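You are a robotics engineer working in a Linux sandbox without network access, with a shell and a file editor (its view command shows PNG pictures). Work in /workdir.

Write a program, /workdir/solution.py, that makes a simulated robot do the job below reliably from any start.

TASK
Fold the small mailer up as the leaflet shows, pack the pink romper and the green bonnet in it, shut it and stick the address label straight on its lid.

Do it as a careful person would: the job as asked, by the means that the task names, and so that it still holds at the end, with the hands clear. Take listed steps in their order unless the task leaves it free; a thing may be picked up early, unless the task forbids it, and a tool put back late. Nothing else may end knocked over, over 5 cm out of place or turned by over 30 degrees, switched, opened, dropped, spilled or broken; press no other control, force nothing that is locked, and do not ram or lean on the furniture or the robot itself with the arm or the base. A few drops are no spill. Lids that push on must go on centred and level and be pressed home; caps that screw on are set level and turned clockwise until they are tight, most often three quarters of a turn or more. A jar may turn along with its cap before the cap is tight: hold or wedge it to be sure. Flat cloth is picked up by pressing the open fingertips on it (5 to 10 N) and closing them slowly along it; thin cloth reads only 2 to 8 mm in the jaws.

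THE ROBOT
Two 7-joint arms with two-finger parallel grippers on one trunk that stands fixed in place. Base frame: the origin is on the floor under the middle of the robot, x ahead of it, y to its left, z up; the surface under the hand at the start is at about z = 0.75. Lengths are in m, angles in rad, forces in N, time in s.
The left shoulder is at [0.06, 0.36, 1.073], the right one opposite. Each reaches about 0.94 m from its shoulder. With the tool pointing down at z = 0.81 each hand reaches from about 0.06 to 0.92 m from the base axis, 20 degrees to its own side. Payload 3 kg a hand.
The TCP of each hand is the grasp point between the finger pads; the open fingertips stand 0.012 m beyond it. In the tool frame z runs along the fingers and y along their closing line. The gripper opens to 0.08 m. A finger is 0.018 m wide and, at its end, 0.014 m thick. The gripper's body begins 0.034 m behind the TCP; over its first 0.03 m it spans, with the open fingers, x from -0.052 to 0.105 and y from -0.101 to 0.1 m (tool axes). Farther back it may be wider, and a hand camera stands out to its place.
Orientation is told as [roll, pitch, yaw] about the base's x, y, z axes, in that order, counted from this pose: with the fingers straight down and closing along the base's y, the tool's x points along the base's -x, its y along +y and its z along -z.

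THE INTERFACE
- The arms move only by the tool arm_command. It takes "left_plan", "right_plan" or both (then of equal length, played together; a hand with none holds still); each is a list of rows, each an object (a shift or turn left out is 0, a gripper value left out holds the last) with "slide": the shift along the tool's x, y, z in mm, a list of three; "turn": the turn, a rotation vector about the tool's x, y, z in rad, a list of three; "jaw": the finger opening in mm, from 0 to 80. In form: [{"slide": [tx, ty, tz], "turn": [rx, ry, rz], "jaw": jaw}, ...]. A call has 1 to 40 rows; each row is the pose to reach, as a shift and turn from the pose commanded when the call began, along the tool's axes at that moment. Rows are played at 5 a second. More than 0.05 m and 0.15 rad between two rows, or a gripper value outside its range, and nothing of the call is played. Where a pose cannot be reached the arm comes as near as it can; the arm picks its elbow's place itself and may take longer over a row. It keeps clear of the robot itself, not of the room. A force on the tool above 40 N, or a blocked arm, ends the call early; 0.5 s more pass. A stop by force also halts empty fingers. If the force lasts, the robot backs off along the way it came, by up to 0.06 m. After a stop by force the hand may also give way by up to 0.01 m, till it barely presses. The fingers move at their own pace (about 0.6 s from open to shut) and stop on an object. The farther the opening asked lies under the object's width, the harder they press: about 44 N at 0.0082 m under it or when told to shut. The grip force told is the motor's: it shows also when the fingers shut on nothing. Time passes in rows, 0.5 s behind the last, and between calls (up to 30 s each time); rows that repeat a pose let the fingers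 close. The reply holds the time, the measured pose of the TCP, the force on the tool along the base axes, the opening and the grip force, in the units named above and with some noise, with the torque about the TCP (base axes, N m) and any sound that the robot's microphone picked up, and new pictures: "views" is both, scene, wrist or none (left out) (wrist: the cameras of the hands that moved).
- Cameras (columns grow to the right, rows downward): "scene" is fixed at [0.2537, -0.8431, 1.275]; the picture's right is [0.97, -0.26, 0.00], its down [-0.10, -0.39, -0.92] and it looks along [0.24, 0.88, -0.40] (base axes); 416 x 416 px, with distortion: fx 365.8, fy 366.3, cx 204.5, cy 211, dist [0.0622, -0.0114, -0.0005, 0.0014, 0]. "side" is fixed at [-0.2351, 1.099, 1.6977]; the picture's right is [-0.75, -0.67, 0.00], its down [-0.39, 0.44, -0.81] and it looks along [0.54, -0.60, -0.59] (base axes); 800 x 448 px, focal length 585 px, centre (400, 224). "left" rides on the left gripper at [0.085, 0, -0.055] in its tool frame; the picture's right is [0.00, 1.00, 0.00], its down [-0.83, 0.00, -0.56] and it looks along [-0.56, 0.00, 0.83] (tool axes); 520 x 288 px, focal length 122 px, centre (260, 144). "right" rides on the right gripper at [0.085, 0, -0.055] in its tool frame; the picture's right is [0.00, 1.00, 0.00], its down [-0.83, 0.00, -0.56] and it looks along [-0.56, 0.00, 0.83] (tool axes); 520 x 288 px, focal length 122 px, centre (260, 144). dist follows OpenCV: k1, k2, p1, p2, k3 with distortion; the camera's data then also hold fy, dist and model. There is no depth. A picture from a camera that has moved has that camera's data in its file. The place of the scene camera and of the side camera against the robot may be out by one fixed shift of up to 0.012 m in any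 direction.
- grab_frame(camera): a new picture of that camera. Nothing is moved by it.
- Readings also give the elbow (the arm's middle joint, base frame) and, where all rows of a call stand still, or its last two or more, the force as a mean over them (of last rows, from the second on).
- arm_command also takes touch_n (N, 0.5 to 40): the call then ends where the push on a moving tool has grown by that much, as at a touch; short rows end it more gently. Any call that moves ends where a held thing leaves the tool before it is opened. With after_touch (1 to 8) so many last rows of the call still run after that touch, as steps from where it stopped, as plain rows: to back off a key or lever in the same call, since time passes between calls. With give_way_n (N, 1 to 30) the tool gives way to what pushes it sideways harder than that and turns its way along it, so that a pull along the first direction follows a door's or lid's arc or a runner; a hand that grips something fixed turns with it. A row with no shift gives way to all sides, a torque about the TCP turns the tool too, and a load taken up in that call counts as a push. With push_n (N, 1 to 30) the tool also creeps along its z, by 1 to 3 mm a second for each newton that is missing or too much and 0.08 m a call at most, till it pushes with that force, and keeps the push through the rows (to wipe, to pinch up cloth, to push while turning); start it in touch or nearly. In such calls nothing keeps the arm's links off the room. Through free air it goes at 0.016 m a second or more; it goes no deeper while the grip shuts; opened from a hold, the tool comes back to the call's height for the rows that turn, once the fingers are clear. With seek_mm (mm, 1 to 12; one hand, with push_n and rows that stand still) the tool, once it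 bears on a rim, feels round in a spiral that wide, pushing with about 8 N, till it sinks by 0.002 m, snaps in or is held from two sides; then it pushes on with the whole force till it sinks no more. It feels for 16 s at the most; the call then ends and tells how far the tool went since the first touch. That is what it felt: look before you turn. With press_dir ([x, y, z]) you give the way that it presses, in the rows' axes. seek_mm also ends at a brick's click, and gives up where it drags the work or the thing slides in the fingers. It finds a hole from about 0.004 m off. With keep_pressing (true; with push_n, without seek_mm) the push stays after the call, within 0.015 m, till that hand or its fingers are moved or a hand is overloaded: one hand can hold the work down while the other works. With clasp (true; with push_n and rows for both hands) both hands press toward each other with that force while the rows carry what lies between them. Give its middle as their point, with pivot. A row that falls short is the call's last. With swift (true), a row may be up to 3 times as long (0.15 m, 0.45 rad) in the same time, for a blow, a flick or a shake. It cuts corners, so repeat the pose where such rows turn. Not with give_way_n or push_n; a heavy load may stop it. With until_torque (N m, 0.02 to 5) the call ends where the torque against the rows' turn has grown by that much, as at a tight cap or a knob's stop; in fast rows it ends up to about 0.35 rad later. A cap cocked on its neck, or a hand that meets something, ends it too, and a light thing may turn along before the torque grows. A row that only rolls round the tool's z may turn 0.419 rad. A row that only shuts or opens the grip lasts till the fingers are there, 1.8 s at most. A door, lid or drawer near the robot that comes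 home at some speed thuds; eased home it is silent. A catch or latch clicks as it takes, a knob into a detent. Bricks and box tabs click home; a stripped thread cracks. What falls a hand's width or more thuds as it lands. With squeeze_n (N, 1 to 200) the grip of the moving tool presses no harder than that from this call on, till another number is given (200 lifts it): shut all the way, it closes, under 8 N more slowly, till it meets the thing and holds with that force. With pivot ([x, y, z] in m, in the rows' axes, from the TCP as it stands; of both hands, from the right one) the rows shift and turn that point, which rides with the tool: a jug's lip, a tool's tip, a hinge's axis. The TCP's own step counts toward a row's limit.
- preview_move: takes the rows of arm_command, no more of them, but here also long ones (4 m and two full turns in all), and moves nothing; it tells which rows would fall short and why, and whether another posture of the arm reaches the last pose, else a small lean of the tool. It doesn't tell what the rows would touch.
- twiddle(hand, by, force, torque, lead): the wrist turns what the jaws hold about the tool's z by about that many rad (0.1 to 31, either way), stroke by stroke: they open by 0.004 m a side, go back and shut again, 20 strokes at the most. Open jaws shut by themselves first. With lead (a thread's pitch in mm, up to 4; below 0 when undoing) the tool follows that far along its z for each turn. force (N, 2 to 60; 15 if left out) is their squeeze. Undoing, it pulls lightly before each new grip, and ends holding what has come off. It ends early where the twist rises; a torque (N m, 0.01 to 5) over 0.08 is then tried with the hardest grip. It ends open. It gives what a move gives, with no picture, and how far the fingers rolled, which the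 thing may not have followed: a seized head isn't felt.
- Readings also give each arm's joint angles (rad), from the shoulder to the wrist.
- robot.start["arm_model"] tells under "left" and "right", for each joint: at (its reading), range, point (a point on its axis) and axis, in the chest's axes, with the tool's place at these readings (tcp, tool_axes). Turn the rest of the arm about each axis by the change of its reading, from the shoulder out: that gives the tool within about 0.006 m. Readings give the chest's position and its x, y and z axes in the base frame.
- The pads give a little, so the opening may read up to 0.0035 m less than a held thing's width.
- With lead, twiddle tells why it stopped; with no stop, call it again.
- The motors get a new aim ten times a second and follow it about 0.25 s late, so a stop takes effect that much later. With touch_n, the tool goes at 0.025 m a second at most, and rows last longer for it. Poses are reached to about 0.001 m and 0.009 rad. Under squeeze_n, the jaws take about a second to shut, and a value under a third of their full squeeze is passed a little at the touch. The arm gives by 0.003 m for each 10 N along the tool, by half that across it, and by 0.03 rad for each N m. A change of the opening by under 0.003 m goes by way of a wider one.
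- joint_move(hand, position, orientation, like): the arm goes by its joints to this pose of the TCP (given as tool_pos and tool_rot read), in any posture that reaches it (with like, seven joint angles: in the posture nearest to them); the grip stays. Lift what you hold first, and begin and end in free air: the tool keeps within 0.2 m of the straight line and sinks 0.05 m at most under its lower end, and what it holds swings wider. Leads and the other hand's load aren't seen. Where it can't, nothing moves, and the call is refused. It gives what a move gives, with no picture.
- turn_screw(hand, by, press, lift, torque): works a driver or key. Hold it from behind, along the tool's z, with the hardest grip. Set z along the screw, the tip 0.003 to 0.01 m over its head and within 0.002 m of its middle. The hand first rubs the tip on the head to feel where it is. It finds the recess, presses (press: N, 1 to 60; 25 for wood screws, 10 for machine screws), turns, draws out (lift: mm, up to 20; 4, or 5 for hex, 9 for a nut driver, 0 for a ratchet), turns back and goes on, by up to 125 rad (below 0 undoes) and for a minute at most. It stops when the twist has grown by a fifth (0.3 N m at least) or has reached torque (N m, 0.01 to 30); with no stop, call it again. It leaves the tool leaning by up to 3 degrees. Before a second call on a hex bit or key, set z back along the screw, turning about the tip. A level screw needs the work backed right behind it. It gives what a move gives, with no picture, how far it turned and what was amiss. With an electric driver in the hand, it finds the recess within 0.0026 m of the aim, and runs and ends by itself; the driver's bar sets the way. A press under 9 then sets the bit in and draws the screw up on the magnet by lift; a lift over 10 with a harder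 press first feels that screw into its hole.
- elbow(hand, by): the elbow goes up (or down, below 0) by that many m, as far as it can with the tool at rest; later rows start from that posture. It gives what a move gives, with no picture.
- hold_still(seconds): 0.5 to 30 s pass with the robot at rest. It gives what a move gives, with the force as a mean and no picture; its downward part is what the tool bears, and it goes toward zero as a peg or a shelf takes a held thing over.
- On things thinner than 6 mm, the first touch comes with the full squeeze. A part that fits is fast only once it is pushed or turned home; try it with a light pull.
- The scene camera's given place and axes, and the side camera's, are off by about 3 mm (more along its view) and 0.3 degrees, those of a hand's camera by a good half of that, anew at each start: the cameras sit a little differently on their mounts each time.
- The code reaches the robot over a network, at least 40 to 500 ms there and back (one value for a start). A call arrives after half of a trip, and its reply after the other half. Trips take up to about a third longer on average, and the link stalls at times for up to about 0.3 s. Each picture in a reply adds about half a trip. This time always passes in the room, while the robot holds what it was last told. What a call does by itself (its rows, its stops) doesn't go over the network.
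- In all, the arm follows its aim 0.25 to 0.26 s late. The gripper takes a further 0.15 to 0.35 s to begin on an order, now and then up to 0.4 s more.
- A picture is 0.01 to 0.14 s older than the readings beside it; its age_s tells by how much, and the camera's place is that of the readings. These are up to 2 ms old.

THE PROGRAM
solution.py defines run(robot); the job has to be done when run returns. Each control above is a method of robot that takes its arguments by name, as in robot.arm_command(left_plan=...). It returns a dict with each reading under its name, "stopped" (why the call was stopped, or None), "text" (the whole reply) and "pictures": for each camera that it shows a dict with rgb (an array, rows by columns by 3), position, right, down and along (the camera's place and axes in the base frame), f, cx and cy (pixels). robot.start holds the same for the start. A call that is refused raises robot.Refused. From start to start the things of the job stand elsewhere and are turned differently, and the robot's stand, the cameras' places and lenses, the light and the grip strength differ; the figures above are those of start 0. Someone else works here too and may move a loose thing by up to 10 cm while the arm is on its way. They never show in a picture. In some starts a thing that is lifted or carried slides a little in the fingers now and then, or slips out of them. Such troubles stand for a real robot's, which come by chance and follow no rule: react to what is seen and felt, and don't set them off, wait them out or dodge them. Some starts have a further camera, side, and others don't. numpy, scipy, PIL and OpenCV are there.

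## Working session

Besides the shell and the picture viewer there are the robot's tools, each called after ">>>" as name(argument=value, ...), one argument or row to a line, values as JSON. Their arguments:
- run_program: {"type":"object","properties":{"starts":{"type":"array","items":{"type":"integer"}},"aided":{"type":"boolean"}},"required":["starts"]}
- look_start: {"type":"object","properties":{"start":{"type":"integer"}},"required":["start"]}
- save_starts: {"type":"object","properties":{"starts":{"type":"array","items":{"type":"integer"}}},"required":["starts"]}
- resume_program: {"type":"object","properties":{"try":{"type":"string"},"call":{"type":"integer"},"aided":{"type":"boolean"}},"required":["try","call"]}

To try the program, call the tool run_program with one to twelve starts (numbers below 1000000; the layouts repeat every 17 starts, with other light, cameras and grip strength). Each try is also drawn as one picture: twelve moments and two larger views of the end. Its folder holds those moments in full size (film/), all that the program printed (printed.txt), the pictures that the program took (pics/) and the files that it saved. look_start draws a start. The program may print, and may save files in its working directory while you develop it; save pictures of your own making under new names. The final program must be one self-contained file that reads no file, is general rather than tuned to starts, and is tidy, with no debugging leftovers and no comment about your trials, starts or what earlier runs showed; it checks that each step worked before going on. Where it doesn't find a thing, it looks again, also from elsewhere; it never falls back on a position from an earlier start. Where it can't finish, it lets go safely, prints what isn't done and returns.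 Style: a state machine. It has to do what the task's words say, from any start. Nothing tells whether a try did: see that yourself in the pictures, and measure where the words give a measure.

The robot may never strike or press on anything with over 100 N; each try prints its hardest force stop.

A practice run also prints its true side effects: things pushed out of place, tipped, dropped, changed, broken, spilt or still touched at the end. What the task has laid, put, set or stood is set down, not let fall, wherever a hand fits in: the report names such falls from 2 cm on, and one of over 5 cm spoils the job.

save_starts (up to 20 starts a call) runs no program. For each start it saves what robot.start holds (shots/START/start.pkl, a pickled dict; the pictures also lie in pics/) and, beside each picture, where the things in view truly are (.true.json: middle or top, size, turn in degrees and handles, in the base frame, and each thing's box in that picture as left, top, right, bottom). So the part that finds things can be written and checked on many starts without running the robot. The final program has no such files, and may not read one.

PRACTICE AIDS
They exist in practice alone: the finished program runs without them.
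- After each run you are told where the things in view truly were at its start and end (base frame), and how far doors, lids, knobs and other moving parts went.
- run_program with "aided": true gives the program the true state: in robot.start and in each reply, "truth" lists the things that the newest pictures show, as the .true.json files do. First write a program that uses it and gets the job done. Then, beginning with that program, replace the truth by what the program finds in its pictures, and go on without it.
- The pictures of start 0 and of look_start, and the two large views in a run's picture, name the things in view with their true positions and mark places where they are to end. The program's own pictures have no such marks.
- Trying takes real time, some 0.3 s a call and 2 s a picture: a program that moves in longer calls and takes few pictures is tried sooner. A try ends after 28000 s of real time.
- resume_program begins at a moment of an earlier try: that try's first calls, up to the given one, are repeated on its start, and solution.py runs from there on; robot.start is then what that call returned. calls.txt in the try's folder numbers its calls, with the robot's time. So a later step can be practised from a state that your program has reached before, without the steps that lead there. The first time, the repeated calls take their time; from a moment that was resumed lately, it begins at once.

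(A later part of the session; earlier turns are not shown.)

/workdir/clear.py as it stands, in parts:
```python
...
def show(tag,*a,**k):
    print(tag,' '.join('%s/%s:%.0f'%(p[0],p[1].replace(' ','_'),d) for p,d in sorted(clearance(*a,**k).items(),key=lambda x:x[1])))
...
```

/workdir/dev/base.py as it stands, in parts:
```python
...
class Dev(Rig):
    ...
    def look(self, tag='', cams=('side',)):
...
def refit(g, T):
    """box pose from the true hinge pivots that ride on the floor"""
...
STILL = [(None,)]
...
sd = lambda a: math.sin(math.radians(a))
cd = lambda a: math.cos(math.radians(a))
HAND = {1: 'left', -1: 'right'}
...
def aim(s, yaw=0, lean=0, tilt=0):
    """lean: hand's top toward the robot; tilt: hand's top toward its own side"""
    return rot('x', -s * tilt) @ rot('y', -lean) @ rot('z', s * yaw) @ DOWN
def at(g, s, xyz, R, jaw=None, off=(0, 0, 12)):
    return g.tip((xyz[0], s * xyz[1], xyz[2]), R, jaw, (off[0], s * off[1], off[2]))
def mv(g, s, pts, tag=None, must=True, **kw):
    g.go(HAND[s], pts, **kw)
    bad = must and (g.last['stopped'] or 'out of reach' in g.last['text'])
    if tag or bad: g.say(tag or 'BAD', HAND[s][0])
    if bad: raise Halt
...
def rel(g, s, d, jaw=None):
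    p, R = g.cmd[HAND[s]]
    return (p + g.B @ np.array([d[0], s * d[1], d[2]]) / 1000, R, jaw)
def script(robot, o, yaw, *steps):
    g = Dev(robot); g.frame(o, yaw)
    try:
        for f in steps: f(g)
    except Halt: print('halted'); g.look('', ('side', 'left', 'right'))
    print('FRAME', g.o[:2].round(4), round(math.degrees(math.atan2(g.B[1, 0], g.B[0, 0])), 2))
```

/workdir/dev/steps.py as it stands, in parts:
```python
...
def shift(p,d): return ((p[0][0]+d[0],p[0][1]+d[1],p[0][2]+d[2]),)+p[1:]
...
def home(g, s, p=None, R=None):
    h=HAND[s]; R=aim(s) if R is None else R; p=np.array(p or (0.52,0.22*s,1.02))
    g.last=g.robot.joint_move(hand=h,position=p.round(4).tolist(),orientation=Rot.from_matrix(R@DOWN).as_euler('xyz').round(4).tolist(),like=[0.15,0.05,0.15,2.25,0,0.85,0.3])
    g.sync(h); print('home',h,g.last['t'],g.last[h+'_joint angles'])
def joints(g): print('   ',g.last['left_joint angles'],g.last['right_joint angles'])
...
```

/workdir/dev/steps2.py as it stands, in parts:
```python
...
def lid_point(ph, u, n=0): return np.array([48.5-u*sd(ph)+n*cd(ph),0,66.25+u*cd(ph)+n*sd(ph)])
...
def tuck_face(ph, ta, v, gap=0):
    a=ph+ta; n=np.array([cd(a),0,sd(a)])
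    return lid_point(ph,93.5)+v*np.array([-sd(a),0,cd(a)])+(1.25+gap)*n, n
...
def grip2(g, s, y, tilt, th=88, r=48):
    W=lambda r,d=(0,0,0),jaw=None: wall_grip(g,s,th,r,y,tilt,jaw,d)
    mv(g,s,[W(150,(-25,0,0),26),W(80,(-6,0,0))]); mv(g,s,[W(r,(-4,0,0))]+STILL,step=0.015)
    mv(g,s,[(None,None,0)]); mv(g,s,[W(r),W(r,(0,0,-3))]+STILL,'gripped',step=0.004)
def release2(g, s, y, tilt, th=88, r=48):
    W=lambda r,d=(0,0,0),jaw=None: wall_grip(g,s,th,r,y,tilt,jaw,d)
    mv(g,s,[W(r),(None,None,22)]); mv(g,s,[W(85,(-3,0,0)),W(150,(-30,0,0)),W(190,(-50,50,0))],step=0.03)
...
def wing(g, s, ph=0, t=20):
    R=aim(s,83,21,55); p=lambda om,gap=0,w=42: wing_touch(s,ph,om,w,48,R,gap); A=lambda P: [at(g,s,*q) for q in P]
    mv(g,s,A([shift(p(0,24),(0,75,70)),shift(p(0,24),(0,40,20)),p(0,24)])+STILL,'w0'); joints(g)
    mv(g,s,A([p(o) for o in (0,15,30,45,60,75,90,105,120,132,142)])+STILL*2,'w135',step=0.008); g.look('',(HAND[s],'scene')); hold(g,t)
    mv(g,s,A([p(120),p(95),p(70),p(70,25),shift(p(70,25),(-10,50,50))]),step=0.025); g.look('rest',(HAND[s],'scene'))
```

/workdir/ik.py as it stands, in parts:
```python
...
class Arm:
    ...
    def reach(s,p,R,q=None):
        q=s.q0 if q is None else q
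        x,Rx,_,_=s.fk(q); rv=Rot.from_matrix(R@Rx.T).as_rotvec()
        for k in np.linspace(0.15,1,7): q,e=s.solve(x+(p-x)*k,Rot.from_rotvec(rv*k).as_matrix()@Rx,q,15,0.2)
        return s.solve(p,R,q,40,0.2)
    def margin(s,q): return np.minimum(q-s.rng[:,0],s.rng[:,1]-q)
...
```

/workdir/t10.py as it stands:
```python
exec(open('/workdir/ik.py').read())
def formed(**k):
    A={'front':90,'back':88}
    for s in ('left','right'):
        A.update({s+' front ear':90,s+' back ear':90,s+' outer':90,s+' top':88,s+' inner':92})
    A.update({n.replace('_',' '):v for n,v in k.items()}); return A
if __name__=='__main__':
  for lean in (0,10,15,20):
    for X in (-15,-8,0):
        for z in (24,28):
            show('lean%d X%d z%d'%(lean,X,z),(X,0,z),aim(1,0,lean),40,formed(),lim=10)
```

>>> resume_program(
  try="041_start9",
  call=220,
  aided=true,
)

```text
start 9: the program ran to its end; ended at 558 s after 58 calls; force stops 0; side effects: order box front is still touched; picture: runs/045_start9/film.png
truly, at the start (base frame, m): small mailer middle [0.488, -0.049, 0.751], turned -91.0 degrees; pink romper middle [0.526, 0.274, 0.758], turned 7.0 degrees; small mailer inside top [0.492, -0.049, 0.753], turned -91.0 degrees; green bonnet middle [0.495, 0.393, 0.759], turned 9.0 degrees; address label middle [0.458, -0.452, 0.825], turned -81.0 degrees; small mailer left inner wall middle [0.492, 0.158, 0.751], turned to -0.0 degrees (shut 90.0, open 0.0); small mailer left wall top middle [0.491, 0.123, 0.751], turned to -0.0 degrees (shut 90.0, open 0.0); small mailer left outer wall middle [0.49, 0.087, 0.751], turned to -0.0 degrees (shut 90.0, open 0.0); small mailer left back ear middle [0.57, 0.071, 0.751], turned to 0.0 degrees (shut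 90.0, open 0.0); small mailer right back ear middle [0.565, -0.171, 0.751], turned to 0.0 degrees (shut 90.0, open 0.0); small mailer right lid wing middle [0.646, -0.167, 0.751], turned to 0.0 degrees (shut 90.0, open 0.0); small mailer left front ear middle [0.411, 0.074, 0.751], turned to -0.0 degrees (shut 90.0, open 0.0); small mailer right wall top middle [0.485, -0.221, 0.751], turned to -0.0 degrees (shut 90.0, open 0.0); small mailer right inner wall middle [0.484, -0.256, 0.751], turned to -0.0 degrees (shut 90.0, open 0.0); small mailer right outer wall middle [0.485, -0.185, 0.751], turned to -0.0 degrees (shut 90.0, open 0.0); small mailer left lid wing middle [0.65, 0.064, 0.751], turned to 0.0 degrees (shut 90.0, open 0.0)
truly, at the end (base frame, m): small mailer middle [0.555, -0.035, 0.752], turned -90.0 degrees; pink romper middle [0.551, -0.02, 0.76]; small mailer inside top [0.559, -0.035, 0.753], turned -90.0 degrees; green bonnet middle [0.553, -0.023, 0.776]; address label middle [0.458, -0.452, 0.825], turned -81.0 degrees; small mailer right wall top middle [0.555, -0.135, 0.817], turned to 83.0 degrees (shut 90.0, open 0.0); small mailer right inner wall middle [0.555, -0.132, 0.786], turned to 96.3 degrees (shut 90.0, open 0.0); small mailer right outer wall middle [0.555, -0.139, 0.784], turned to 89.6 degrees (shut 90.0, open 0.0); small mailer front wall middle [0.505, -0.035, 0.784], turned to 88.0 degrees (shut 90.0, open 0.0); small mailer left lid wing middle [0.585, 0.06, 0.864], turned to 81.1 degrees (shut 90.0, open 0.0); small mailer right lid wing middle [0.608, -0.151, 0.863], turned to 0.2 degrees (shut 90.0, open 0.0); small mailer back wall middle [0.604, -0.035, 0.784], turned to 88.0 degrees (shut 90.0, open 0.0); small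 mailer lid middle [0.608, -0.035, 0.863], turned to -1.0 degrees (shut 90.0, open 0.0); small mailer left wall top middle [0.555, 0.065, 0.817], turned to 87.7 degrees (shut 90.0, open 0.0); small mailer left outer wall middle [0.555, 0.068, 0.784], turned to 89.6 degrees (shut 90.0, open 0.0); small mailer tuck flap middle [0.59, -0.035, 0.931], turned to 46.9 degrees (shut 90.0, open 0.0)
truly, parts that move: small mailer left inner wall turns from 90 (shut) to 0 (open) degrees: -0 at the start, -0 to 91.7 on the way, 91.7 at the end; small mailer left wall top turns from 90 (shut) to 0 (open) degrees: -0 at the start, -0 to 87.9 on the way, 87.7 at the end; small mailer left outer wall turns from 90 (shut) to 0 (open) degrees: -0 at the start, -0 to 89.6 on the way, 89.6 at the end; small mailer left back ear turns from 90 (shut) to 0 (open) degrees: 0 at the start, 0 to 0 on the way, 0 at the end; small mailer right back ear turns from 90 (shut) to 0 (open) degrees: 0 at the start, 0 to 89.4 on the way, 89.4 at the end; small mailer right lid wing turns from 90 (shut) to 0 (open) degrees: 0 at the start, 0 to 0.2 on the way, 0.2 at the end; small mailer left front ear turns from 90 (shut) to 0 (open) degrees: -0 at the start, -0 to 89.4 on the way, 89.4 at the end; small mailer right wall top turns from 90 (shut) to 0 (open) degrees: -0 at the start, -0 to 83.3 on the way, 83 at the end
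fw=90 liw=91 low=90 lwt=88 riw=96 rwt=83 tf=-1 box[3.0, 1.0, 1.0] yaw0 tilt0
    green bonnet [-49.0, 430.0, 9.0] [0.148, 0.053, 0.018] 9.0 3
  LOOK  bw=86 fw=90 low=90 row=90 rwt=83 tf=-1 box[3.0, 1.0, 1.0] yaw0 tilt0
    green bonnet [-49.0, 430.0, 9.0] [0.148, 0.053, 0.018] 9.0 3
touch t=478 l(-2.0 435.9 8.4) F(-0.5 -0.3 2.6) w78.4 g1 STOP row 4 (left hand): the force on the tool changed by as much as was asked; the commanded pose now lies on the row's line
shut t=486 l(-2.1 436.2 5.0) F(-3.0 -0.7 10.3) w6.1 g13
lift t=488 l(-1.6 436.2 40.6) F(-0.4 -0.3 -0.8) w2.8 g39
  LOOK  bw=86 fw=90 riw=96 row=90 rwt=83 tf=-1 box[3.0, 1.0, 1.0] yaw0 tilt0
    green bonnet [[17, 451, 180], [0, 472, 182], [-77, 427, 115], [-60, 382, 126], [-22, 429, 156]] 0.945
over t=493 l(-8.6 25.0 171.5) F(0.7 -0.1 -0.7) w2.8 g39
  LOOK  bw=86 fw=90 liw=91 low=90 lwt=88 riw=96 rwt=83 tf=-1 box[3.0, 1.0, 1.0] yaw0 tilt0
    green bonnet [[50, -21, 117], [-22, 48, 178], [-45, 35, 176], [5, -30, 97], [-1, 11, 153]] 0.947
in t=497 l(-6.4 48.3 30.0) F(1.3 -0.6 0.0) w2.8 g39
  LOOK  bw=86 fw=90 liw=91 low=90 lwt=88 rbe=89 riw=96 row=90 rwt=83 box[3.0, 1.0, 1.0] yaw0 tilt0
    green bonnet [[51, -22, 28], [-20, 71, 35], [-42, 58, 32], [4, -40, 27], [1, 26, 29]] 0.805
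  LOOK  bw=86 fw=90 liw=91 low=90 lwt=88 riw=96 rwt=83 tf=-1 box[3.0, 1.0, 1.0] yaw0 tilt0
    green bonnet [[50, -47, 29], [11, 79, 26], [-38, 76, 21], [3, -64, 28], [3, 12, 26]] 0.788
home left 504.0 [0.103, -0.138, 0.19, 2.365, 0.031, 0.913, 0.274]
  LOOK  liw=91 low=90 lwt=88 rbe=89 riw=96 row=90 rwt=83 tf=-1 box[3.0, 1.0, 1.0] yaw0 tilt0
  frame 0.5547 -0.0353 -0.3 n=3
gripped t=512 r(-50.7 -69.1 49.8) F(-1.6 -1.1 9.2) w2.8 g39
  LOOK  bw=86 fw=89 liw=92 lwt=88 rbe=89 riw=96 row=90 rwt=83 tf=-1 box[-2.0, 0.0, 2.0] yaw0 tilt0
t100 t=520 l(-2.9 21.9 156.2) F(1.8 0.5 4.2) w0.0 g27
  LOOK  bw=85 fw=88 liw=92 lwt=88 l=12 riw=96 row=90 rwt=83 tf=90 box[-2.0, 1.0, 1.0] yaw1 tilt0
  LOOK rest bw=86 fw=88 liw=92 lwt=88 l=1 riw=96 row=90 rwt=83 tf=47 box[-1.0, 1.0, 1.0] yaw0 tilt0
w0 t=527 l(88.1 138.5 115.5) F(-0.2 -0.0 0.1) w0.0 g27
    [-0.04, 0.497, 0.368, 2.089, 1.778, 0.579, 0.257] [0.384, 0.377, 0.138, 2.368, 1.131, 0.34, -2.14]
w135 t=533 l(7.0 60.2 104.6) F(-0.4 0.6 0.8) w0.0 g27
  LOOK  fw=88 lfe=89 liw=92 llw=137 lwt=88 rbe=89 rfe=89 riw=96 row=90 rwt=83 box[0.0, 0.0, 2.0] yaw0 tilt0
  LOOK rest bw=88 fw=88 llw=81 low=90 lwt=88 l=-1 riw=96 row=90 rwt=83 tf=47 box[0.0, 0.0, 2.0] yaw0 tilt0
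FRAME [ 0.5547 -0.0353] -0.28
```

```bash
cd /workdir; cat runs/045_start9/printed.txt | cut -c1-200 | head -60
```

```text
  LOOK  liw=91 low=90 lwt=88 rbe=89 riw=96 row=90 rwt=83 tf=-1 box[-0.0, -0.0, 1.0] yaw1 tilt0
    pink romper [-20.0, 310.0, 8.0] [0.148, 0.053, 0.017] 7.0 0
  LOOK  liw=91 low=90 lwt=88 row=90 rwt=83 tf=-1 box[-0.0, -0.0, 1.0] yaw1 tilt0
    pink romper [-43.0, 254.0, 8.0] [0.148, 0.053, 0.017] 3.0 0
touch t=453 l(4.0 255.5 8.2) F(-0.2 1.1 1.5) w78.4 g0 STOP row 4 (left hand): the force on the tool changed by as much as was asked; the commanded pose now lies on the row's line
shut t=456 l(4.4 255.7 5.2) F(0.2 0.4 4.9) w30.6 g2 STOP row 6 (left hand): the held thing left the tool; the commanded pose is now the measured one
lift t=457 l(4.2 254.6 44.4) F(-0.5 -0.2 -0.4) w3.1 g39
  LOOK  fw=90 liw=91 low=90 lwt=88 riw=96 row=90 rwt=83 tf=-1 box[-0.0, -0.0, 1.0] yaw1 tilt0
    pink romper [[16, 237, 200], [-1, 286, 188], [-30, 258, 82], [-16, 211, 88], [-4, 251, 148]] 0.951
over t=463 l(-11.0 24.3 172.2) F(-0.2 -0.1 -0.4) w2.6 g38
  LOOK  bw=86 fw=90 liw=91 low=90 lwt=88 riw=96 rwt=83 tf=-1 box[-0.0, -0.0, 1.0] yaw1 tilt0
    pink romper [[48, 14, 93], [-38, 35, 183], [-45, 20, 180], [48, 11, 94], [-3, 20, 146]] 0.952
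in t=467 l(-8.5 48.5 28.4) F(-0.1 0.5 0.5) w2.6 g39
  LOOK  bw=86 fw=90 liw=91 low=90 lwt=88 rbe=89 riw=96 row=90 rwt=83 box[4.0, -4.0, 1.0] yaw1 tilt0
    pink romper [[50, -17, 8], [2, 58, 59], [-42, 46, 33], [4, -35, 11], [0, 26, 22]] 0.809
  LOOK  bw=86 fw=90 liw=91 low=90 lwt=88 riw=96 rwt=83 tf=-1 box[3.0, 1.0, 1.0] yaw0 tilt0
    pink romper [[42, -48, 8], [18, 91, 7], [-30, 85, 7], [-6, -59, 13], [2, 19, 10]] 0.773
  LOOK  bw=86 fw=90 liw=91 low=90 lwt=88 riw=96 rwt=83 tf=-1 box[3.0, 1.0, 1.0] yaw0 tilt0
    green bonnet [-49.0, 430.0, 9.0] [0.148, 0.053, 0.018] 9.0 3
  LOOK  bw=86 fw=90 low=90 row=90 rwt=83 tf=-1 box[3.0, 1.0, 1.0] yaw0 tilt0
    green bonnet [-49.0, 430.0, 9.0] [0.148, 0.053, 0.018] 9.0 3
touch t=478 l(-2.0 435.9 8.4) F(-0.5 -0.3 2.6) w78.4 g1 STOP row 4 (left hand): the force on the tool changed by as much as was asked; the commanded pose now lies on the row's line
shut t=486 l(-2.1 436.2 5.0) F(-3.0 -0.7 10.3) w6.1 g13
lift t=488 l(-1.6 436.2 40.6) F(-0.4 -0.3 -0.8) w2.8 g39
  LOOK  bw=86 fw=90 riw=96 row=90 rwt=83 tf=-1 box[3.0, 1.0, 1.0] yaw0 tilt0
    green bonnet [[17, 451, 180], [0, 472, 182], [-77, 427, 115], [-60, 382, 126], [-22, 429, 156]] 0.945
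over t=493 l(-8.6 25.0 171.5) F(0.7 -0.1 -0.7) w2.8 g39
  LOOK  bw=86 fw=90 liw=91 low=90 lwt=88 riw=96 rwt=83 tf=-1 box[3.0, 1.0, 1.0] yaw0 tilt0
    green bonnet [[50, -21, 117], [-22, 48, 178], [-45, 35, 176], [5, -30, 97], [-1, 11, 153]] 0.947
in t=497 l(-6.4 48.3 30.0) F(1.3 -0.6 0.0) w2.8 g39
  LOOK  bw=86 fw=90 liw=91 low=90 lwt=88 rbe=89 riw=96 row=90 rwt=83 box[3.0, 1.0, 1.0] yaw0 tilt0
    green bonnet [[51, -22, 28], [-20, 71, 35], [-42, 58, 32], [4, -40, 27], [1, 26, 29]] 0.805
  LOOK  bw=86 fw=90 liw=91 low=90 lwt=88 riw=96 rwt=83 tf=-1 box[3.0, 1.0, 1.0] yaw0 tilt0
    green bonnet [[50, -47, 29], [11, 79, 26], [-38, 76, 21], [3, -64, 28], [3, 12, 26]] 0.788
home left 504.0 [0.103, -0.138, 0.19, 2.365, 0.031, 0.913, 0.274]
  LOOK  liw=91 low=90 lwt=88 rbe=89 riw=96 row=90 rwt=83 tf=-1 box[3.0, 1.0, 1.0] yaw0 tilt0
  frame 0.5547 -0.0353 -0.3 n=3
gripped t=512 r(-50.7 -69.1 49.8) F(-1.6 -1.1 9.2) w2.8 g39
  LOOK  bw=86 fw=89 liw=92 lwt=88 rbe=89 riw=96 row=90 rwt=83 tf=-1 box[-2.0, 0.0, 2.0] yaw0 tilt0
t100 t=520 l(-2.9 21.9 156.2) F(1.8 0.5 4.2) w0.0 g27
  LOOK  bw=85 fw=88 liw=92 lwt=88 l=12 riw=96 row=90 rwt=83 tf=90 box[-2.0, 1.0, 1.0] yaw1 tilt0
  LOOK rest bw=86 fw=88 liw=92 lwt=88 l=1 riw=96 row=90 rwt=83 tf=47 box[-1.0, 1.0, 1.0] yaw0 tilt0
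w0 t=527 l(88.1 138.5 115.5) F(-0.2 -0.0 0.1) w0.0 g27
    [-0.04, 0.497, 0.368, 2.089, 1.778, 0.579, 0.257] [0.384, 0.377, 0.138, 2.368, 1.131, 0.34, -2.14]
w135 t=533 l(7.0 60.2 104.6) F(-0.4 0.6 0.8) w0.0 g27
  LOOK  fw=88 lfe=89 liw=92 llw=137 lwt=88 rbe=89 rfe=89 riw=96 row=90 rwt=83 box[0.0, 0.0, 2.0] yaw0 tilt0
  LOOK rest bw=88 fw=88 llw=81 low=90 lwt=88 l=-1 riw=96 row=90 rwt=83 tf=47 box[0.0, 0.0, 2.0] yaw0 tilt0
FRAME [ 0.5547 -0.0353] -0.28
```

```bash
cd /workdir; tail -3 runs/045_start9/calls.txt; cat >> dev/steps2.py <<'EOF'
def straddle(s, ph, ta, v, a, y=30):
    """front finger on the tuck v from the ridge, rear finger on the lid a from it"""
    f,_=tuck_face(ph,ta,v); r=lid_point(ph,93.5-a,1.25); d=r-f
    return ((f+r)/2+[0,y,0],aim(s,-90,math.degrees(math.atan2(d[2],d[0]))),float(np.linalg.norm(d))-2.6)
def solve_a(ph, ta, v, J):
    return -v*cd(ta)+math.sqrt(max(0,(J+1)**2-(v*sd(ta))**2))
def shut_path(s, J=48):
    S=[(0,84,46),(8,84,46),(16,84,45),(24,84,44),(32,86,43),(40,92,42),(44,102,42),(46,112,42),(52,115,42),(58,115,38),(64,112,30)]
    P=[straddle(s,ph,ta,v,solve_a(ph,ta,v,J)) for ph,ta,v in S]; P=[(p,R,J) for p,R,_ in P]
    rear=lambda ph,u,lean,dz=0: (lid_point(ph,u,1.25)+[0,30,dz],aim(s,-90,lean),J,(0,J/2+1.3,12))
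    return P,[rear(72,50,12),rear(80,56,5),rear(88,62,0),rear(90,62,0,-3)]
def shut(g, s=1):
    A=lambda P: [at(g,s,*q) for q in P]; P,Q=shut_path(s); cams=(HAND[s],'scene')
    mv(g,s,A([shift(P[0],(0,30,90)),shift(P[0],(14,0,50))])+STILL*2,'s0'); joints(g)
    mv(g,s,A([shift(P[0],(10,0,20)),P[0]])+STILL,'p0',step=0.01); g.look('',cams[:1])
    mv(g,s,A(P[1:4])+STILL,'p24',step=0.006); g.look('',cams)
    mv(g,s,A(P[4:6])+STILL,'p40',step=0.006); T=g.look('',cams)
    mv(g,s,A(P[6:9])+STILL,'p52',step=0.006); g.look('',cams)
    mv(g,s,A(P[9:])+STILL,'p64',step=0.006); g.look('',cams); joints(g)
    mv(g,s,A(Q)+STILL*2,'p90',step=0.008); g.look('',cams)
    mv(g,s,[rel(g,s,(0,0,30)),rel(g,s,(0,20,110))],step=0.02); g.look('rest',cams+('side',))
EOF
cat > t12.py <<'EOF'
exec(open('/workdir/t10.py').read().split("if __name__")[0]); exec(open('dev/steps.py').read()); exec(open('dev/steps2.py').read())
SK=('left front ear','right front ear','left outer','right outer','left inner','right inner','left back ear','right back ear')
P,Q=shut_path(1); q=np.array([0.15,0.05,0.15,2.25,0,0.85,0.3])
S=[(0,84,46),(8,84,46),(16,84,45),(24,84,44),(32,86,43),(40,92,42),(44,102,42),(46,112,42),(52,115,42),(58,115,38),(64,112,30),(72,93,0),(80,91,0),(88,90,0),(90,90,0)]
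for (ph,ta,v),p in zip(S,P+Q):
    off=p[3] if len(p)>3 else (0,0,12)
    w=np.array([0.555,-0.035,0.75])+(p[0]-p[1]@np.array(off))/1000; q,e=ARM[1].reach(w,p[1],q)
    show('ph%d lean%.0f e%.0f m%.2f'%(ph,math.degrees(math.asin(p[1][0,2])),e,ARM[1].margin(q).min()),p[0],p[1],p[2],formed(back=90,left_wing=84,right_wing=84,tuck=ta,lid=ph),off=off,lim=7,skip=SK)
EOF
python3 t12.py
```

```text
276 556.9 s arm_command
277 557.1 s grab_frame
278 557.5 s grab_frame
ph0 lean-22 e0 m1.05 tip+/lid:0 tip-/tuck:0 tip+/tuck:4 fin+/lid:6 fin+/tuck:7
ph8 lean-14 e0 m1.17 tip+/lid:0 tip-/tuck:0 tip+/tuck:4 fin+/lid:6 fin+/tuck:7
ph16 lean-9 e0 m1.21 tip+/lid:0 tip-/tuck:0 tip+/tuck:6 fin+/lid:6
ph24 lean-3 e0 m1.09 tip+/lid:0 tip-/tuck:0 fin+/lid:7
ph32 lean2 e0 m1.00 tip+/lid:0 tip-/tuck:0
ph40 lean8 e0 m0.92 tip+/lid:0 tip-/tuck:0
ph44 lean11 e0 m0.91 tip+/lid:0 tip-/tuck:0
ph46 lean9 e0 m0.95 tip+/lid:0 tip-/tuck:0
ph52 lean13 e0 m0.91 tip+/lid:0 tip-/tuck:0 fin-/tuck:6
ph58 lean13 e0 m0.91 tip+/lid:0 tip-/tuck:0 fin-/tuck:4
ph64 lean9 e0 m0.94 tip+/lid:0 tip-/tuck:0 fin-/tuck:3
ph72 lean12 e0 m0.89 tip+/lid:0 tip-/tuck:0 tip-/front:6 fin-/tuck:7
ph80 lean5 e0 m0.93 tip+/lid:0
ph88 lean0 e0 m0.96 tip+/lid:0
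ph90 lean0 e0 m0.96 tip+/lid:0
```

```bash
cd /workdir && cat > dev/e17.py <<'EOF'
def run(robot):
    script(robot,(0.5547,-0.0353),-0.3,t)
def t(g):
    g.jaw['left']=0; g.jaw['right']=0; g.cmd['right']=(g.cmd['right'][0]+[0,0,-0.003],g.cmd['right'][1])
    release2(g,-1,64,25); home(g,1); refit(g,g.look('',('left',)))
    grip2(g,1,22,10); g.look('',('left',)); wing(g,-1); release2(g,1,22,10); refit(g,g.look('',('left',)))
    shut(g,1)
EOF
cat dev/base.py dev/steps.py dev/steps2.py dev/e17.py > solution.py
```

```text
(no output)
```

>>> resume_program(
  try="045_start9",
  call=278,
  aided=true,
)

```text
start 9: the program ran to its end; ended at 583 s after 13 calls; force stops 0; side effects: order box front is still touched; order box flap is still touched; picture: runs/046_start9/film.png
truly, at the start (base frame, m): small mailer middle [0.488, -0.049, 0.751], turned -91.0 degrees; pink romper middle [0.526, 0.274, 0.758], turned 7.0 degrees; small mailer inside top [0.492, -0.049, 0.753], turned -91.0 degrees; green bonnet middle [0.495, 0.393, 0.759], turned 9.0 degrees; address label middle [0.458, -0.452, 0.825], turned -81.0 degrees; small mailer left inner wall middle [0.492, 0.158, 0.751], turned to -0.0 degrees (shut 90.0, open 0.0); small mailer left wall top middle [0.491, 0.123, 0.751], turned to -0.0 degrees (shut 90.0, open 0.0); small mailer left outer wall middle [0.49, 0.087, 0.751], turned to -0.0 degrees (shut 90.0, open 0.0); small mailer left back ear middle [0.57, 0.071, 0.751], turned to 0.0 degrees (shut 90.0, open 0.0); small mailer right back ear middle [0.565, -0.171, 0.751], turned to 0.0 degrees (shut 90.0, open 0.0); small mailer right lid wing middle [0.646, -0.167, 0.751], turned to 0.0 degrees (shut 90.0, open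 0.0); small mailer left front ear middle [0.411, 0.074, 0.751], turned to -0.0 degrees (shut 90.0, open 0.0); small mailer right wall top middle [0.485, -0.221, 0.751], turned to -0.0 degrees (shut 90.0, open 0.0); small mailer right inner wall middle [0.484, -0.256, 0.751], turned to -0.0 degrees (shut 90.0, open 0.0); small mailer right outer wall middle [0.485, -0.185, 0.751], turned to -0.0 degrees (shut 90.0, open 0.0); small mailer left lid wing middle [0.65, 0.064, 0.751], turned to 0.0 degrees (shut 90.0, open 0.0)
truly, at the end (base frame, m): small mailer middle [0.554, -0.036, 0.752], turned -91.0 degrees; pink romper middle [0.55, -0.019, 0.76]; small mailer inside top [0.558, -0.036, 0.753], turned -91.0 degrees; green bonnet middle [0.552, -0.023, 0.776]; address label middle [0.458, -0.452, 0.825], turned -81.0 degrees; small mailer front wall middle [0.504, -0.035, 0.784], turned to 88.0 degrees (shut 90.0, open 0.0); small mailer left front ear middle [0.527, 0.065, 0.783], turned to 89.4 degrees (shut 90.0, open 0.0); small mailer left wall top middle [0.556, 0.064, 0.817], turned to 87.6 degrees (shut 90.0, open 0.0); small mailer left inner wall middle [0.555, 0.061, 0.785], turned to 91.8 degrees (shut 90.0, open 0.0); small mailer left outer wall middle [0.556, 0.068, 0.784], turned to 89.6 degrees (shut 90.0, open 0.0); small mailer back wall middle [0.604, -0.037, 0.784], turned to 87.7 degrees (shut 90.0, open 0.0); small mailer lid middle [0.608, -0.037, 0.863], turned to -1.6 degrees (shut 90.0, open 0.0); small mailer right front ear middle [0.524, -0.136, 0.783], turned to 89.4 degrees (shut 90.0, open 0.0); small mailer right lid wing middle [0.606, -0.152, 0.863], turned to 0.2 degrees (shut 90.0, open 0.0); small mailer right inner wall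 middle [0.553, -0.132, 0.786], turned to 96.3 degrees (shut 90.0, open 0.0); small mailer right wall top middle [0.552, -0.136, 0.817], turned to 83.0 degrees (shut 90.0, open 0.0)
truly, parts that move: small mailer left inner wall turns from 90 (shut) to 0 (open) degrees: -0 at the start, -0 to 91.8 on the way, 91.8 at the end; small mailer left wall top turns from 90 (shut) to 0 (open) degrees: -0 at the start, -0 to 87.9 on the way, 87.6 at the end; small mailer left outer wall turns from 90 (shut) to 0 (open) degrees: -0 at the start, -0 to 89.6 on the way, 89.6 at the end; small mailer left back ear turns from 90 (shut) to 0 (open) degrees: 0 at the start, 0 to 0 on the way, 0 at the end; small mailer right back ear turns from 90 (shut) to 0 (open) degrees: 0 at the start, 0 to 89.4 on the way, 89.4 at the end; small mailer right lid wing turns from 90 (shut) to 0 (open) degrees: 0 at the start, 0 to 0.2 on the way, 0.2 at the end; small mailer left front ear turns from 90 (shut) to 0 (open) degrees: -0 at the start, -0 to 89.4 on the way, 89.4 at the end; small mailer right wall top turns from 90 (shut) to 0 (open) degrees: -0 at the start, -0 to 83.3 on the way, 83 at the end
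home left 564.8 [0.112, -0.138, 0.182, 2.365, 0.026, 0.913, 0.276]
  LOOK  fw=88 llw=81 low=90 lwt=88 l=-1 riw=96 row=90 rwt=83 tf=47 box[-1.0, 0.0, 1.0] yaw-1 tilt0
  frame 0.5539 -0.0346 -0.6 n=4
gripped t=574 l(-49.9 22.5 50.5) F(-2.2 0.9 6.0) w2.3 g39
  LOOK  bw=88 fw=88 lfe=89 liw=92 llw=81 low=90 lwt=88 l=-2 rfe=89 riw=96 rwt=83 box[0.0, -1.0, 1.0] yaw-1 tilt0
SHORT ['right hand out of reach, approached as far as the arm can: row 22 (row 22: joint 2, 7 at its end (1 is at the shoulder); short by 0.008 m and 0.122 rad)']
w0 t=582 r(73.6 -212.0 185.9) F(-0.1 -0.4 0.5) w0.2 g30
halted
  LOOK  bw=88 fw=88 lfe=89 liw=92 llw=81 low=90 lwt=88 l=-2 rfe=89 riw=96 rwt=83 box[0.0, -1.0, 2.0] yaw-1 tilt0
FRAME [ 0.5539 -0.0346] -0.57
```

```bash
cd /workdir; cat runs/046_start9/printed.txt | cut -c1-200 | head -12
```

```text
home left 564.8 [0.112, -0.138, 0.182, 2.365, 0.026, 0.913, 0.276]
  LOOK  fw=88 llw=81 low=90 lwt=88 l=-1 riw=96 row=90 rwt=83 tf=47 box[-1.0, 0.0, 1.0] yaw-1 tilt0
  frame 0.5539 -0.0346 -0.6 n=4
gripped t=574 l(-49.9 22.5 50.5) F(-2.2 0.9 6.0) w2.3 g39
  LOOK  bw=88 fw=88 lfe=89 liw=92 llw=81 low=90 lwt=88 l=-2 rfe=89 riw=96 rwt=83 box[0.0, -1.0, 1.0] yaw-1 tilt0
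SHORT ['right hand out of reach, approached as far as the arm can: row 22 (row 22: joint 2, 7 at its end (1 is at the shoulder); short by 0.008 m and 0.122 rad)']
w0 t=582 r(73.6 -212.0 185.9) F(-0.1 -0.4 0.5) w0.2 g30
halted
  LOOK  bw=88 fw=88 lfe=89 liw=92 llw=81 low=90 lwt=88 l=-2 rfe=89 riw=96 rwt=83 box[0.0, -1.0, 2.0] yaw-1 tilt0
FRAME [ 0.5539 -0.0346] -0.57
```

```bash
cd /workdir; tail -14 runs/046_start9/calls.txt
```

```text
278 557.5 s grab_frame
279 559.1 s arm_command
280 561.5 s arm_command
281 564.8 s joint_move
282 565.0 s grab_frame
283 569.4 s arm_command
284 571.0 s arm_command
285 573.0 s arm_command
286 574.4 s arm_command
287 574.6 s grab_frame
288 581.7 s arm_command
289 581.9 s grab_frame
290 582.3 s grab_frame
291 582.6 s grab_frame
```

```bash
cd /workdir && cat > dev/e17.py <<'EOF'
def run(robot):
    script(robot,(0.5539,-0.0350),-0.7,t)
def t(g):
    g.jaw['left']=0; g.jaw['right']=0; g.cmd['left']=(g.cmd['left'][0]+[0,0,-0.002],g.cmd['left'][1])
    home(g,-1); wing(g,-1); release2(g,1,22,10); refit(g,g.look('',('left',)))
    shut(g,1)
EOF
cat dev/base.py dev/steps.py dev/steps2.py dev/e17.py > solution.py
```

```text
(no output)
```

>>> resume_program(
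  try="046_start9",
  call=287,
  aided=true,
)

```text
start 9: the program ran to its end; ended at 639 s after 34 calls; force stops 0; side effects: none; picture: runs/047_start9/film.png
truly, at the start (base frame, m): small mailer middle [0.488, -0.049, 0.751], turned -91.0 degrees; pink romper middle [0.526, 0.274, 0.758], turned 7.0 degrees; small mailer inside top [0.492, -0.049, 0.753], turned -91.0 degrees; green bonnet middle [0.495, 0.393, 0.759], turned 9.0 degrees; address label middle [0.458, -0.452, 0.825], turned -81.0 degrees; small mailer left inner wall middle [0.492, 0.158, 0.751], turned to -0.0 degrees (shut 90.0, open 0.0); small mailer left wall top middle [0.491, 0.123, 0.751], turned to -0.0 degrees (shut 90.0, open 0.0); small mailer left outer wall middle [0.49, 0.087, 0.751], turned to -0.0 degrees (shut 90.0, open 0.0); small mailer left back ear middle [0.57, 0.071, 0.751], turned to 0.0 degrees (shut 90.0, open 0.0); small mailer right back ear middle [0.565, -0.171, 0.751], turned to 0.0 degrees (shut 90.0, open 0.0); small mailer right lid wing middle [0.646, -0.167, 0.751], turned to 0.0 degrees (shut 90.0, open 0.0); small mailer left front ear middle [0.411, 0.074, 0.751], turned to -0.0 degrees (shut 90.0, open 0.0); small mailer right wall top middle [0.485, -0.221, 0.751], turned to -0.0 degrees (shut 90.0, open 0.0); small mailer right inner wall middle [0.484, -0.256, 0.751], turned to -0.0 degrees (shut 90.0, open 0.0); small mailer right outer wall middle [0.485, -0.185, 0.751], turned to -0.0 degrees (shut 90.0, open 0.0); small mailer left lid wing middle [0.65, 0.064, 0.751], turned to 0.0 degrees (shut 90.0, open 0.0)
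truly, at the end (base frame, m): small mailer middle [0.577, -0.032, 0.751], turned -90.0 degrees; pink romper middle [0.586, -0.012, 0.76]; green bonnet middle [0.598, -0.016, 0.774]; address label middle [0.458, -0.452, 0.825], turned -81.0 degrees; small mailer tuck flap middle [0.527, -0.032, 0.891], turned to -4.7 degrees (shut 90.0, open 0.0); small mailer lid middle [0.587, -0.032, 0.844], turned to 52.4 degrees (shut 90.0, open 0.0); small mailer left lid wing middle [0.573, 0.061, 0.825], turned to 88.3 degrees (shut 90.0, open 0.0); small mailer left wall top middle [0.578, 0.069, 0.817], turned to 89.7 degrees (shut 90.0, open 0.0); small mailer right lid wing middle [0.573, -0.124, 0.825], turned to 88.3 degrees (shut 90.0, open 0.0); small mailer right wall top middle [0.577, -0.132, 0.817], turned to 86.9 degrees (shut 90.0, open 0.0); small mailer front wall middle [0.529, -0.032, 0.784], turned to 91.2 degrees (shut 90.0, open 0.0); small mailer right outer wall middle [0.577, -0.135, 0.784], turned to 89.6 degrees (shut 90.0, open 0.0); small mailer left inner wall middle [0.578, 0.065, 0.785], turned to 89.7 degrees (shut 90.0, open 0.0); small mailer left outer wall middle [0.578, 0.072, 0.784], turned to 89.6 degrees (shut 90.0, open 0.0); small mailer back wall middle [0.625, -0.032, 0.784], turned to 91.2 degrees (shut 90.0, open 0.0); label feeder middle [0.501, -0.445, 0.787], turned -81.0 degrees
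truly, parts that move: small mailer left inner wall turns from 90 (shut) to 0 (open) degrees: -0 at the start, -0 to 91.9 on the way, 89.7 at the end; small mailer left wall top turns from 90 (shut) to 0 (open) degrees: -0 at the start, -0 to 90.1 on the way, 89.7 at the end; small mailer left outer wall turns from 90 (shut) to 0 (open) degrees: -0 at the start, -0 to 89.6 on the way, 89.6 at the end; small mailer left back ear turns from 90 (shut) to 0 (open) degrees: 0 at the start, 0 to 0 on the way, 0 at the end; small mailer right back ear turns from 90 (shut) to 0 (open) degrees: 0 at the start, 0 to 89.4 on the way, 89.4 at the end; small mailer right lid wing turns from 90 (shut) to 0 (open) degrees: 0 at the start, 0 to 135.5 on the way, 88.3 at the end; small mailer left front ear turns from 90 (shut) to 0 (open) degrees: -0 at the start, -0 to 89.4 on the way, 89.4 at the end; small mailer right wall top turns from 90 (shut) to 0 (open) degrees: -0 at the start, -0 to 87.2 on the way, 86.9 at the end
home right 578.5 [0.08, -0.138, 0.211, 2.365, 0.037, 0.915, 0.264]
w0 t=583 r(89.6 -138.1 115.6) F(0.8 0.1 -0.2) w0.0 g30
    [0.424, 0.501, 0.246, 2.203, 0.019, 0.319, -0.97] [0.068, 0.426, 0.099, 2.169, 1.759, 0.747, 0.262]
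w135 t=589 r(8.8 -60.7 104.6) F(0.2 -0.8 -0.6) w0.0 g30
  LOOK  fw=88 lfe=89 liw=92 lwt=88 l=-1 rbe=89 rfe=89 riw=96 rlw=136 row=90 rwt=83 box[1.0, 0.0, 1.0] yaw-1 tilt0
  LOOK rest bw=87 fw=88 lfe=89 liw=92 llw=81 low=90 lwt=88 l=-1 rfe=89 riw=96 rlw=80 box[0.0, -1.0, 2.0] yaw-1 tilt0
  LOOK  fw=88 liw=92 llw=81 low=90 lwt=88 l=-1 riw=96 rlw=80 row=90 rwt=83 tf=36 box[2.0, 0.0, 1.0] yaw-1 tilt0
  frame 0.5561 -0.0355 -1.1 n=4
s0 t=620 l(40.0 29.8 205.0) F(0.8 0.2 0.2) w47.8 g0
    [0.33, 0.653, 0.283, 1.386, 0.033, 1.447, -1.011] [0.0, 0.157, 0.068, 2.435, 1.677, 0.82, 0.286]
p0 t=622 l(29.9 30.0 167.7) F(0.9 3.2 24.0) w46.4 g0
  LOOK  bw=87 fw=88 liw=92 llw=81 low=90 lwt=88 l=3 rlw=80 row=90 rwt=83 tf=38 box[-0.0, 0.0, 2.0] yaw-1 tilt0
p24 t=625 l(-6.8 29.8 140.2) F(-1.6 1.3 6.5) w47.4 g0
  LOOK  bw=87 fw=88 lfe=89 liw=89 llw=88 low=90 lwt=90 l=56 rlw=88 rwt=87 tf=28 box[3.0, -0.0, 16.0] yaw-1 tilt17
p40 t=628 l(-19.0 29.8 115.0) F(-0.6 -0.4 4.5) w47.6 g0
  LOOK  bw=87 fw=88 lfe=89 liw=89 llw=89 low=90 lwt=90 l=78 rlw=89 rwt=87 tf=24 box[5.0, -0.0, 20.0] yaw-1 tilt23
p52 t=631 l(-11.4 29.9 88.4) F(-0.7 -0.1 2.2) w47.7 g0
  LOOK  bw=83 fw=91 liw=90 llw=89 low=90 lwt=90 l=80 rlw=89 row=90 rwt=87 tf=7 box[45.0, 0.0, 1.0] yaw-1 tilt0
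p64 t=633 l(-14.6 29.7 81.4) F(-0.2 -0.5 2.8) w47.8 g0
  LOOK  bw=84 fw=91 liw=90 llw=89 low=90 lwt=90 l=86 rlw=89 row=90 rwt=87 tf=-2 box[46.0, 0.0, 1.0] yaw-1 tilt0
    [0.541, 0.469, 0.108, 2.108, -0.342, 0.449, -0.651] [0.0, 0.157, 0.068, 2.435, 1.677, 0.82, 0.286]
p90 t=636 l(-38.9 29.5 68.9) F(-1.2 2.4 12.1) w47.7 g0
  LOOK  bw=91 fw=91 liw=90 llw=89 low=90 lwt=90 l=88 rlw=89 row=90 rwt=87 tf=-22 box[32.0, 1.0, 1.0] yaw0 tilt0
  LOOK rest bw=91 fw=91 liw=90 llw=88 low=90 lwt=90 l=52 rlw=88 row=90 rwt=87 tf=-5 box[21.0, 4.0, 1.0] yaw0 tilt0
FRAME [ 0.5561 -0.0355] -1.05
```

```bash
cd /workdir; cat runs/047_start9/printed.txt | cut -c1-200 | head -12
```

```text
home right 578.5 [0.08, -0.138, 0.211, 2.365, 0.037, 0.915, 0.264]
w0 t=583 r(89.6 -138.1 115.6) F(0.8 0.1 -0.2) w0.0 g30
    [0.424, 0.501, 0.246, 2.203, 0.019, 0.319, -0.97] [0.068, 0.426, 0.099, 2.169, 1.759, 0.747, 0.262]
w135 t=589 r(8.8 -60.7 104.6) F(0.2 -0.8 -0.6) w0.0 g30
  LOOK  fw=88 lfe=89 liw=92 lwt=88 l=-1 rbe=89 rfe=89 riw=96 rlw=136 row=90 rwt=83 box[1.0, 0.0, 1.0] yaw-1 tilt0
  LOOK rest bw=87 fw=88 lfe=89 liw=92 llw=81 low=90 lwt=88 l=-1 rfe=89 riw=96 rlw=80 box[0.0, -1.0, 2.0] yaw-1 tilt0
  LOOK  fw=88 liw=92 llw=81 low=90 lwt=88 l=-1 riw=96 rlw=80 row=90 rwt=83 tf=36 box[2.0, 0.0, 1.0] yaw-1 tilt0
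  frame 0.5561 -0.0355 -1.1 n=4
s0 t=620 l(40.0 29.8 205.0) F(0.8 0.2 0.2) w47.8 g0
    [0.33, 0.653, 0.283, 1.386, 0.033, 1.447, -1.011] [0.0, 0.157, 0.068, 2.435, 1.677, 0.82, 0.286]
p0 t=622 l(29.9 30.0 167.7) F(0.9 3.2 24.0) w46.4 g0
  LOOK  bw=87 fw=88 liw=92 llw=81 low=90 lwt=88 l=3 rlw=80 row=90 rwt=83 tf=38 box[-0.0, 0.0, 2.0] yaw-1 tilt0
```

```bash
cd /workdir; grep -n "" runs/047_start9/calls.txt | sed -n '296,304p'; python3 - <<'EOF'
s=open('dev/steps2.py').read()
s=s.replace("""    mv(g,s,A([shift(P[0],(0,30,90)),shift(P[0],(14,0,50))])+STILL*2,'s0'); joints(g)
    mv(g,s,A([shift(P[0],(10,0,20)),P[0]])+STILL,'p0',step=0.01); g.look('',cams[:1])""","""    mv(g,s,A([shift(P[0],(10,30,100)),shift(P[0],(38,0,62))])+STILL*2,'s0'); joints(g)
    mv(g,s,A([shift(P[0],(36,0,30)),shift(P[0],(24,0,12))])+STILL,'s1',step=0.008); g.look('',cams)
    mv(g,s,A([shift(P[0],(10,0,2)),P[0]])+STILL,'p0',step=0.006); g.look('',cams)""")
open('dev/steps2.py','w').write(s)
EOF
cat > dev/e17.py <<'EOF'
def run(robot):
    script(robot,(0.5561,-0.0355),-1.05,t)
def t(g):
    g.jaw['left']=22; g.jaw['right']=0
    shut(g,1)
EOF
cat dev/base.py dev/steps.py dev/steps2.py dev/e17.py > solution.py
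```

```text
296:296 612.9 s grab_frame
297:297 614.5 s arm_command
298:298 616.8 s arm_command
299:299 617.0 s grab_frame
300:300 619.5 s arm_command
301:301 621.8 s arm_command
302:302 622.0 s grab_frame
303:303 625.0 s arm_command
304:304 625.3 s grab_frame
```

>>> resume_program(
  try="047_start9",
  call=299,
  aided=true,
)

```text
start 9: the program ran to its end; ended at 642 s after 26 calls; force stops 0; side effects: none; picture: runs/048_start9/film.png
truly, at the start (base frame, m): small mailer middle [0.488, -0.049, 0.751], turned -91.0 degrees; pink romper middle [0.526, 0.274, 0.758], turned 7.0 degrees; small mailer inside top [0.492, -0.049, 0.753], turned -91.0 degrees; green bonnet middle [0.495, 0.393, 0.759], turned 9.0 degrees; address label middle [0.458, -0.452, 0.825], turned -81.0 degrees; small mailer left inner wall middle [0.492, 0.158, 0.751], turned to -0.0 degrees (shut 90.0, open 0.0); small mailer left wall top middle [0.491, 0.123, 0.751], turned to -0.0 degrees (shut 90.0, open 0.0); small mailer left outer wall middle [0.49, 0.087, 0.751], turned to -0.0 degrees (shut 90.0, open 0.0); small mailer left back ear middle [0.57, 0.071, 0.751], turned to 0.0 degrees (shut 90.0, open 0.0); small mailer right back ear middle [0.565, -0.171, 0.751], turned to 0.0 degrees (shut 90.0, open 0.0); small mailer right lid wing middle [0.646, -0.167, 0.751], turned to 0.0 degrees (shut 90.0, open 0.0); small mailer left front ear middle [0.411, 0.074, 0.751], turned to -0.0 degrees (shut 90.0, open 0.0); small mailer right wall top middle [0.485, -0.221, 0.751], turned to -0.0 degrees (shut 90.0, open 0.0); small mailer right inner wall middle [0.484, -0.256, 0.751], turned to -0.0 degrees (shut 90.0, open 0.0); small mailer right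 outer wall middle [0.485, -0.185, 0.751], turned to -0.0 degrees (shut 90.0, open 0.0); small mailer left lid wing middle [0.65, 0.064, 0.751], turned to 0.0 degrees (shut 90.0, open 0.0)
truly, at the end (base frame, m): small mailer middle [0.56, -0.03, 0.751], turned -90.0 degrees; small mailer inside top [0.564, -0.03, 0.753], turned -90.0 degrees; green bonnet middle [0.558, -0.013, 0.775]; address label middle [0.458, -0.452, 0.825], turned -81.0 degrees; small mailer tuck flap middle [0.506, -0.03, 0.874], turned to 43.8 degrees (shut 90.0, open 0.0); small mailer lid middle [0.571, -0.03, 0.846], turned to 49.3 degrees (shut 90.0, open 0.0); small mailer left lid wing middle [0.556, 0.063, 0.828], turned to 88.3 degrees (shut 90.0, open 0.0); small mailer left wall top middle [0.559, 0.07, 0.816], turned to 90.6 degrees (shut 90.0, open 0.0); small mailer right lid wing middle [0.557, -0.123, 0.828], turned to 88.3 degrees (shut 90.0, open 0.0); small mailer right wall top middle [0.561, -0.13, 0.817], turned to 86.0 degrees (shut 90.0, open 0.0); small mailer front wall middle [0.511, -0.03, 0.784], turned to 88.4 degrees (shut 90.0, open 0.0); small mailer left inner wall middle [0.559, 0.066, 0.785], turned to 88.8 degrees (shut 90.0, open 0.0); small mailer left outer wall middle [0.559, 0.074, 0.784], turned to 89.6 degrees (shut 90.0, open 0.0); small mailer right outer wall middle [0.561, -0.133, 0.784], turned to 89.6 degrees (shut 90.0, open 0.0); small mailer back wall middle [0.608, -0.03, 0.784], turned to 91.2 degrees (shut 90.0, open 0.0); label feeder middle [0.501, -0.445, 0.787], turned -81.0 degrees
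truly, parts that move: small mailer left inner wall turns from 90 (shut) to 0 (open) degrees: -0 at the start, -0 to 92.3 on the way, 88.8 at the end; small mailer left wall top turns from 90 (shut) to 0 (open) degrees: -0 at the start, -0 to 90.6 on the way, 90.6 at the end; small mailer left outer wall turns from 90 (shut) to 0 (open) degrees: -0 at the start, -0 to 89.6 on the way, 89.6 at the end; small mailer left back ear turns from 90 (shut) to 0 (open) degrees: 0 at the start, 0 to 0 on the way, 0 at the end; small mailer right back ear turns from 90 (shut) to 0 (open) degrees: 0 at the start, 0 to 89.4 on the way, 89.4 at the end; small mailer right lid wing turns from 90 (shut) to 0 (open) degrees: 0 at the start, 0 to 135.5 on the way, 88.3 at the end; small mailer left front ear turns from 90 (shut) to 0 (open) degrees: -0 at the start, -0 to 89.4 on the way, 89.4 at the end; small mailer right wall top turns from 90 (shut) to 0 (open) degrees: -0 at the start, -0 to 86.1 on the way, 86 at the end
s0 t=620 l(65.4 30.5 218.1) F(0.2 0.2 -0.3) w47.6 g0
    [0.337, 0.728, 0.274, 1.222, 0.016, 1.536, -1.014] [-0.002, 0.157, 0.068, 2.436, 1.677, 0.82, 0.288]
s1 t=622 l(51.4 31.2 169.3) F(-1.1 -0.6 1.3) w47.7 g0
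  LOOK  bw=87 fw=88 liw=92 llw=81 low=90 lwt=88 rlw=80 row=90 rwt=83 tf=74 box[1.0, 1.0, 5.0] yaw-1 tilt4
p0 t=625 l(28.6 30.6 156.9) F(0.6 0.6 1.9) w47.7 g1
  LOOK  bw=89 fw=88 liw=92 llw=81 low=90 lwt=87 l=9 rlw=80 row=90 rwt=83 tf=74 box[6.0, 2.0, 1.0] yaw-4 tilt0
p24 t=628 l(-4.8 30.8 140.3) F(1.6 -1.4 4.3) w47.6 g0
  LOOK  bw=91 fw=88 liw=92 llw=81 low=90 lwt=87 l=20 rlw=82 row=90 rwt=83 tf=88 box[-0.0, 0.0, 3.0] yaw-3 tilt2
p40 t=631 l(-17.9 30.4 117.0) F(-2.6 -0.7 4.4) w48.3 g2
  LOOK  bw=91 fw=88 liw=89 llw=88 low=90 lwt=91 l=39 rlw=88 row=90 rwt=86 tf=92 box[1.0, 1.0, 1.0] yaw-2 tilt0
p52 t=634 l(-9.7 30.7 90.3) F(-1.7 -0.3 2.9) w47.7 g0
  LOOK  bw=91 fw=88 lfe=89 liw=89 llw=89 low=90 lwt=91 l=65 rlw=89 rwt=86 tf=69 box[28.0, 2.0, 1.0] yaw-1 tilt0
p64 t=636 l(-12.2 31.1 82.9) F(0.6 -1.3 2.3) w47.7 g0
  LOOK  bw=91 fw=88 lfe=89 liw=89 llw=89 low=90 lwt=91 l=73 rlw=89 rwt=86 tf=52 box[29.0, 3.0, 1.0] yaw-1 tilt0
    [0.541, 0.468, 0.105, 2.107, -0.337, 0.454, -0.665] [-0.002, 0.157, 0.068, 2.435, 1.677, 0.82, 0.288]
p90 t=638 l(-35.9 30.8 71.4) F(1.8 1.4 12.1) w47.8 g1
  LOOK  bw=91 fw=88 lfe=89 liw=89 llw=89 low=90 lwt=91 l=86 rlw=89 rwt=86 tf=36 box[10.0, 5.0, 1.0] yaw0 tilt0
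  LOOK rest bw=91 fw=88 liw=89 llw=88 low=90 lwt=91 l=49 rlw=88 row=90 rwt=86 tf=44 box[4.0, 6.0, 1.0] yaw0 tilt0
FRAME [ 0.5561 -0.0355] -1.05
```

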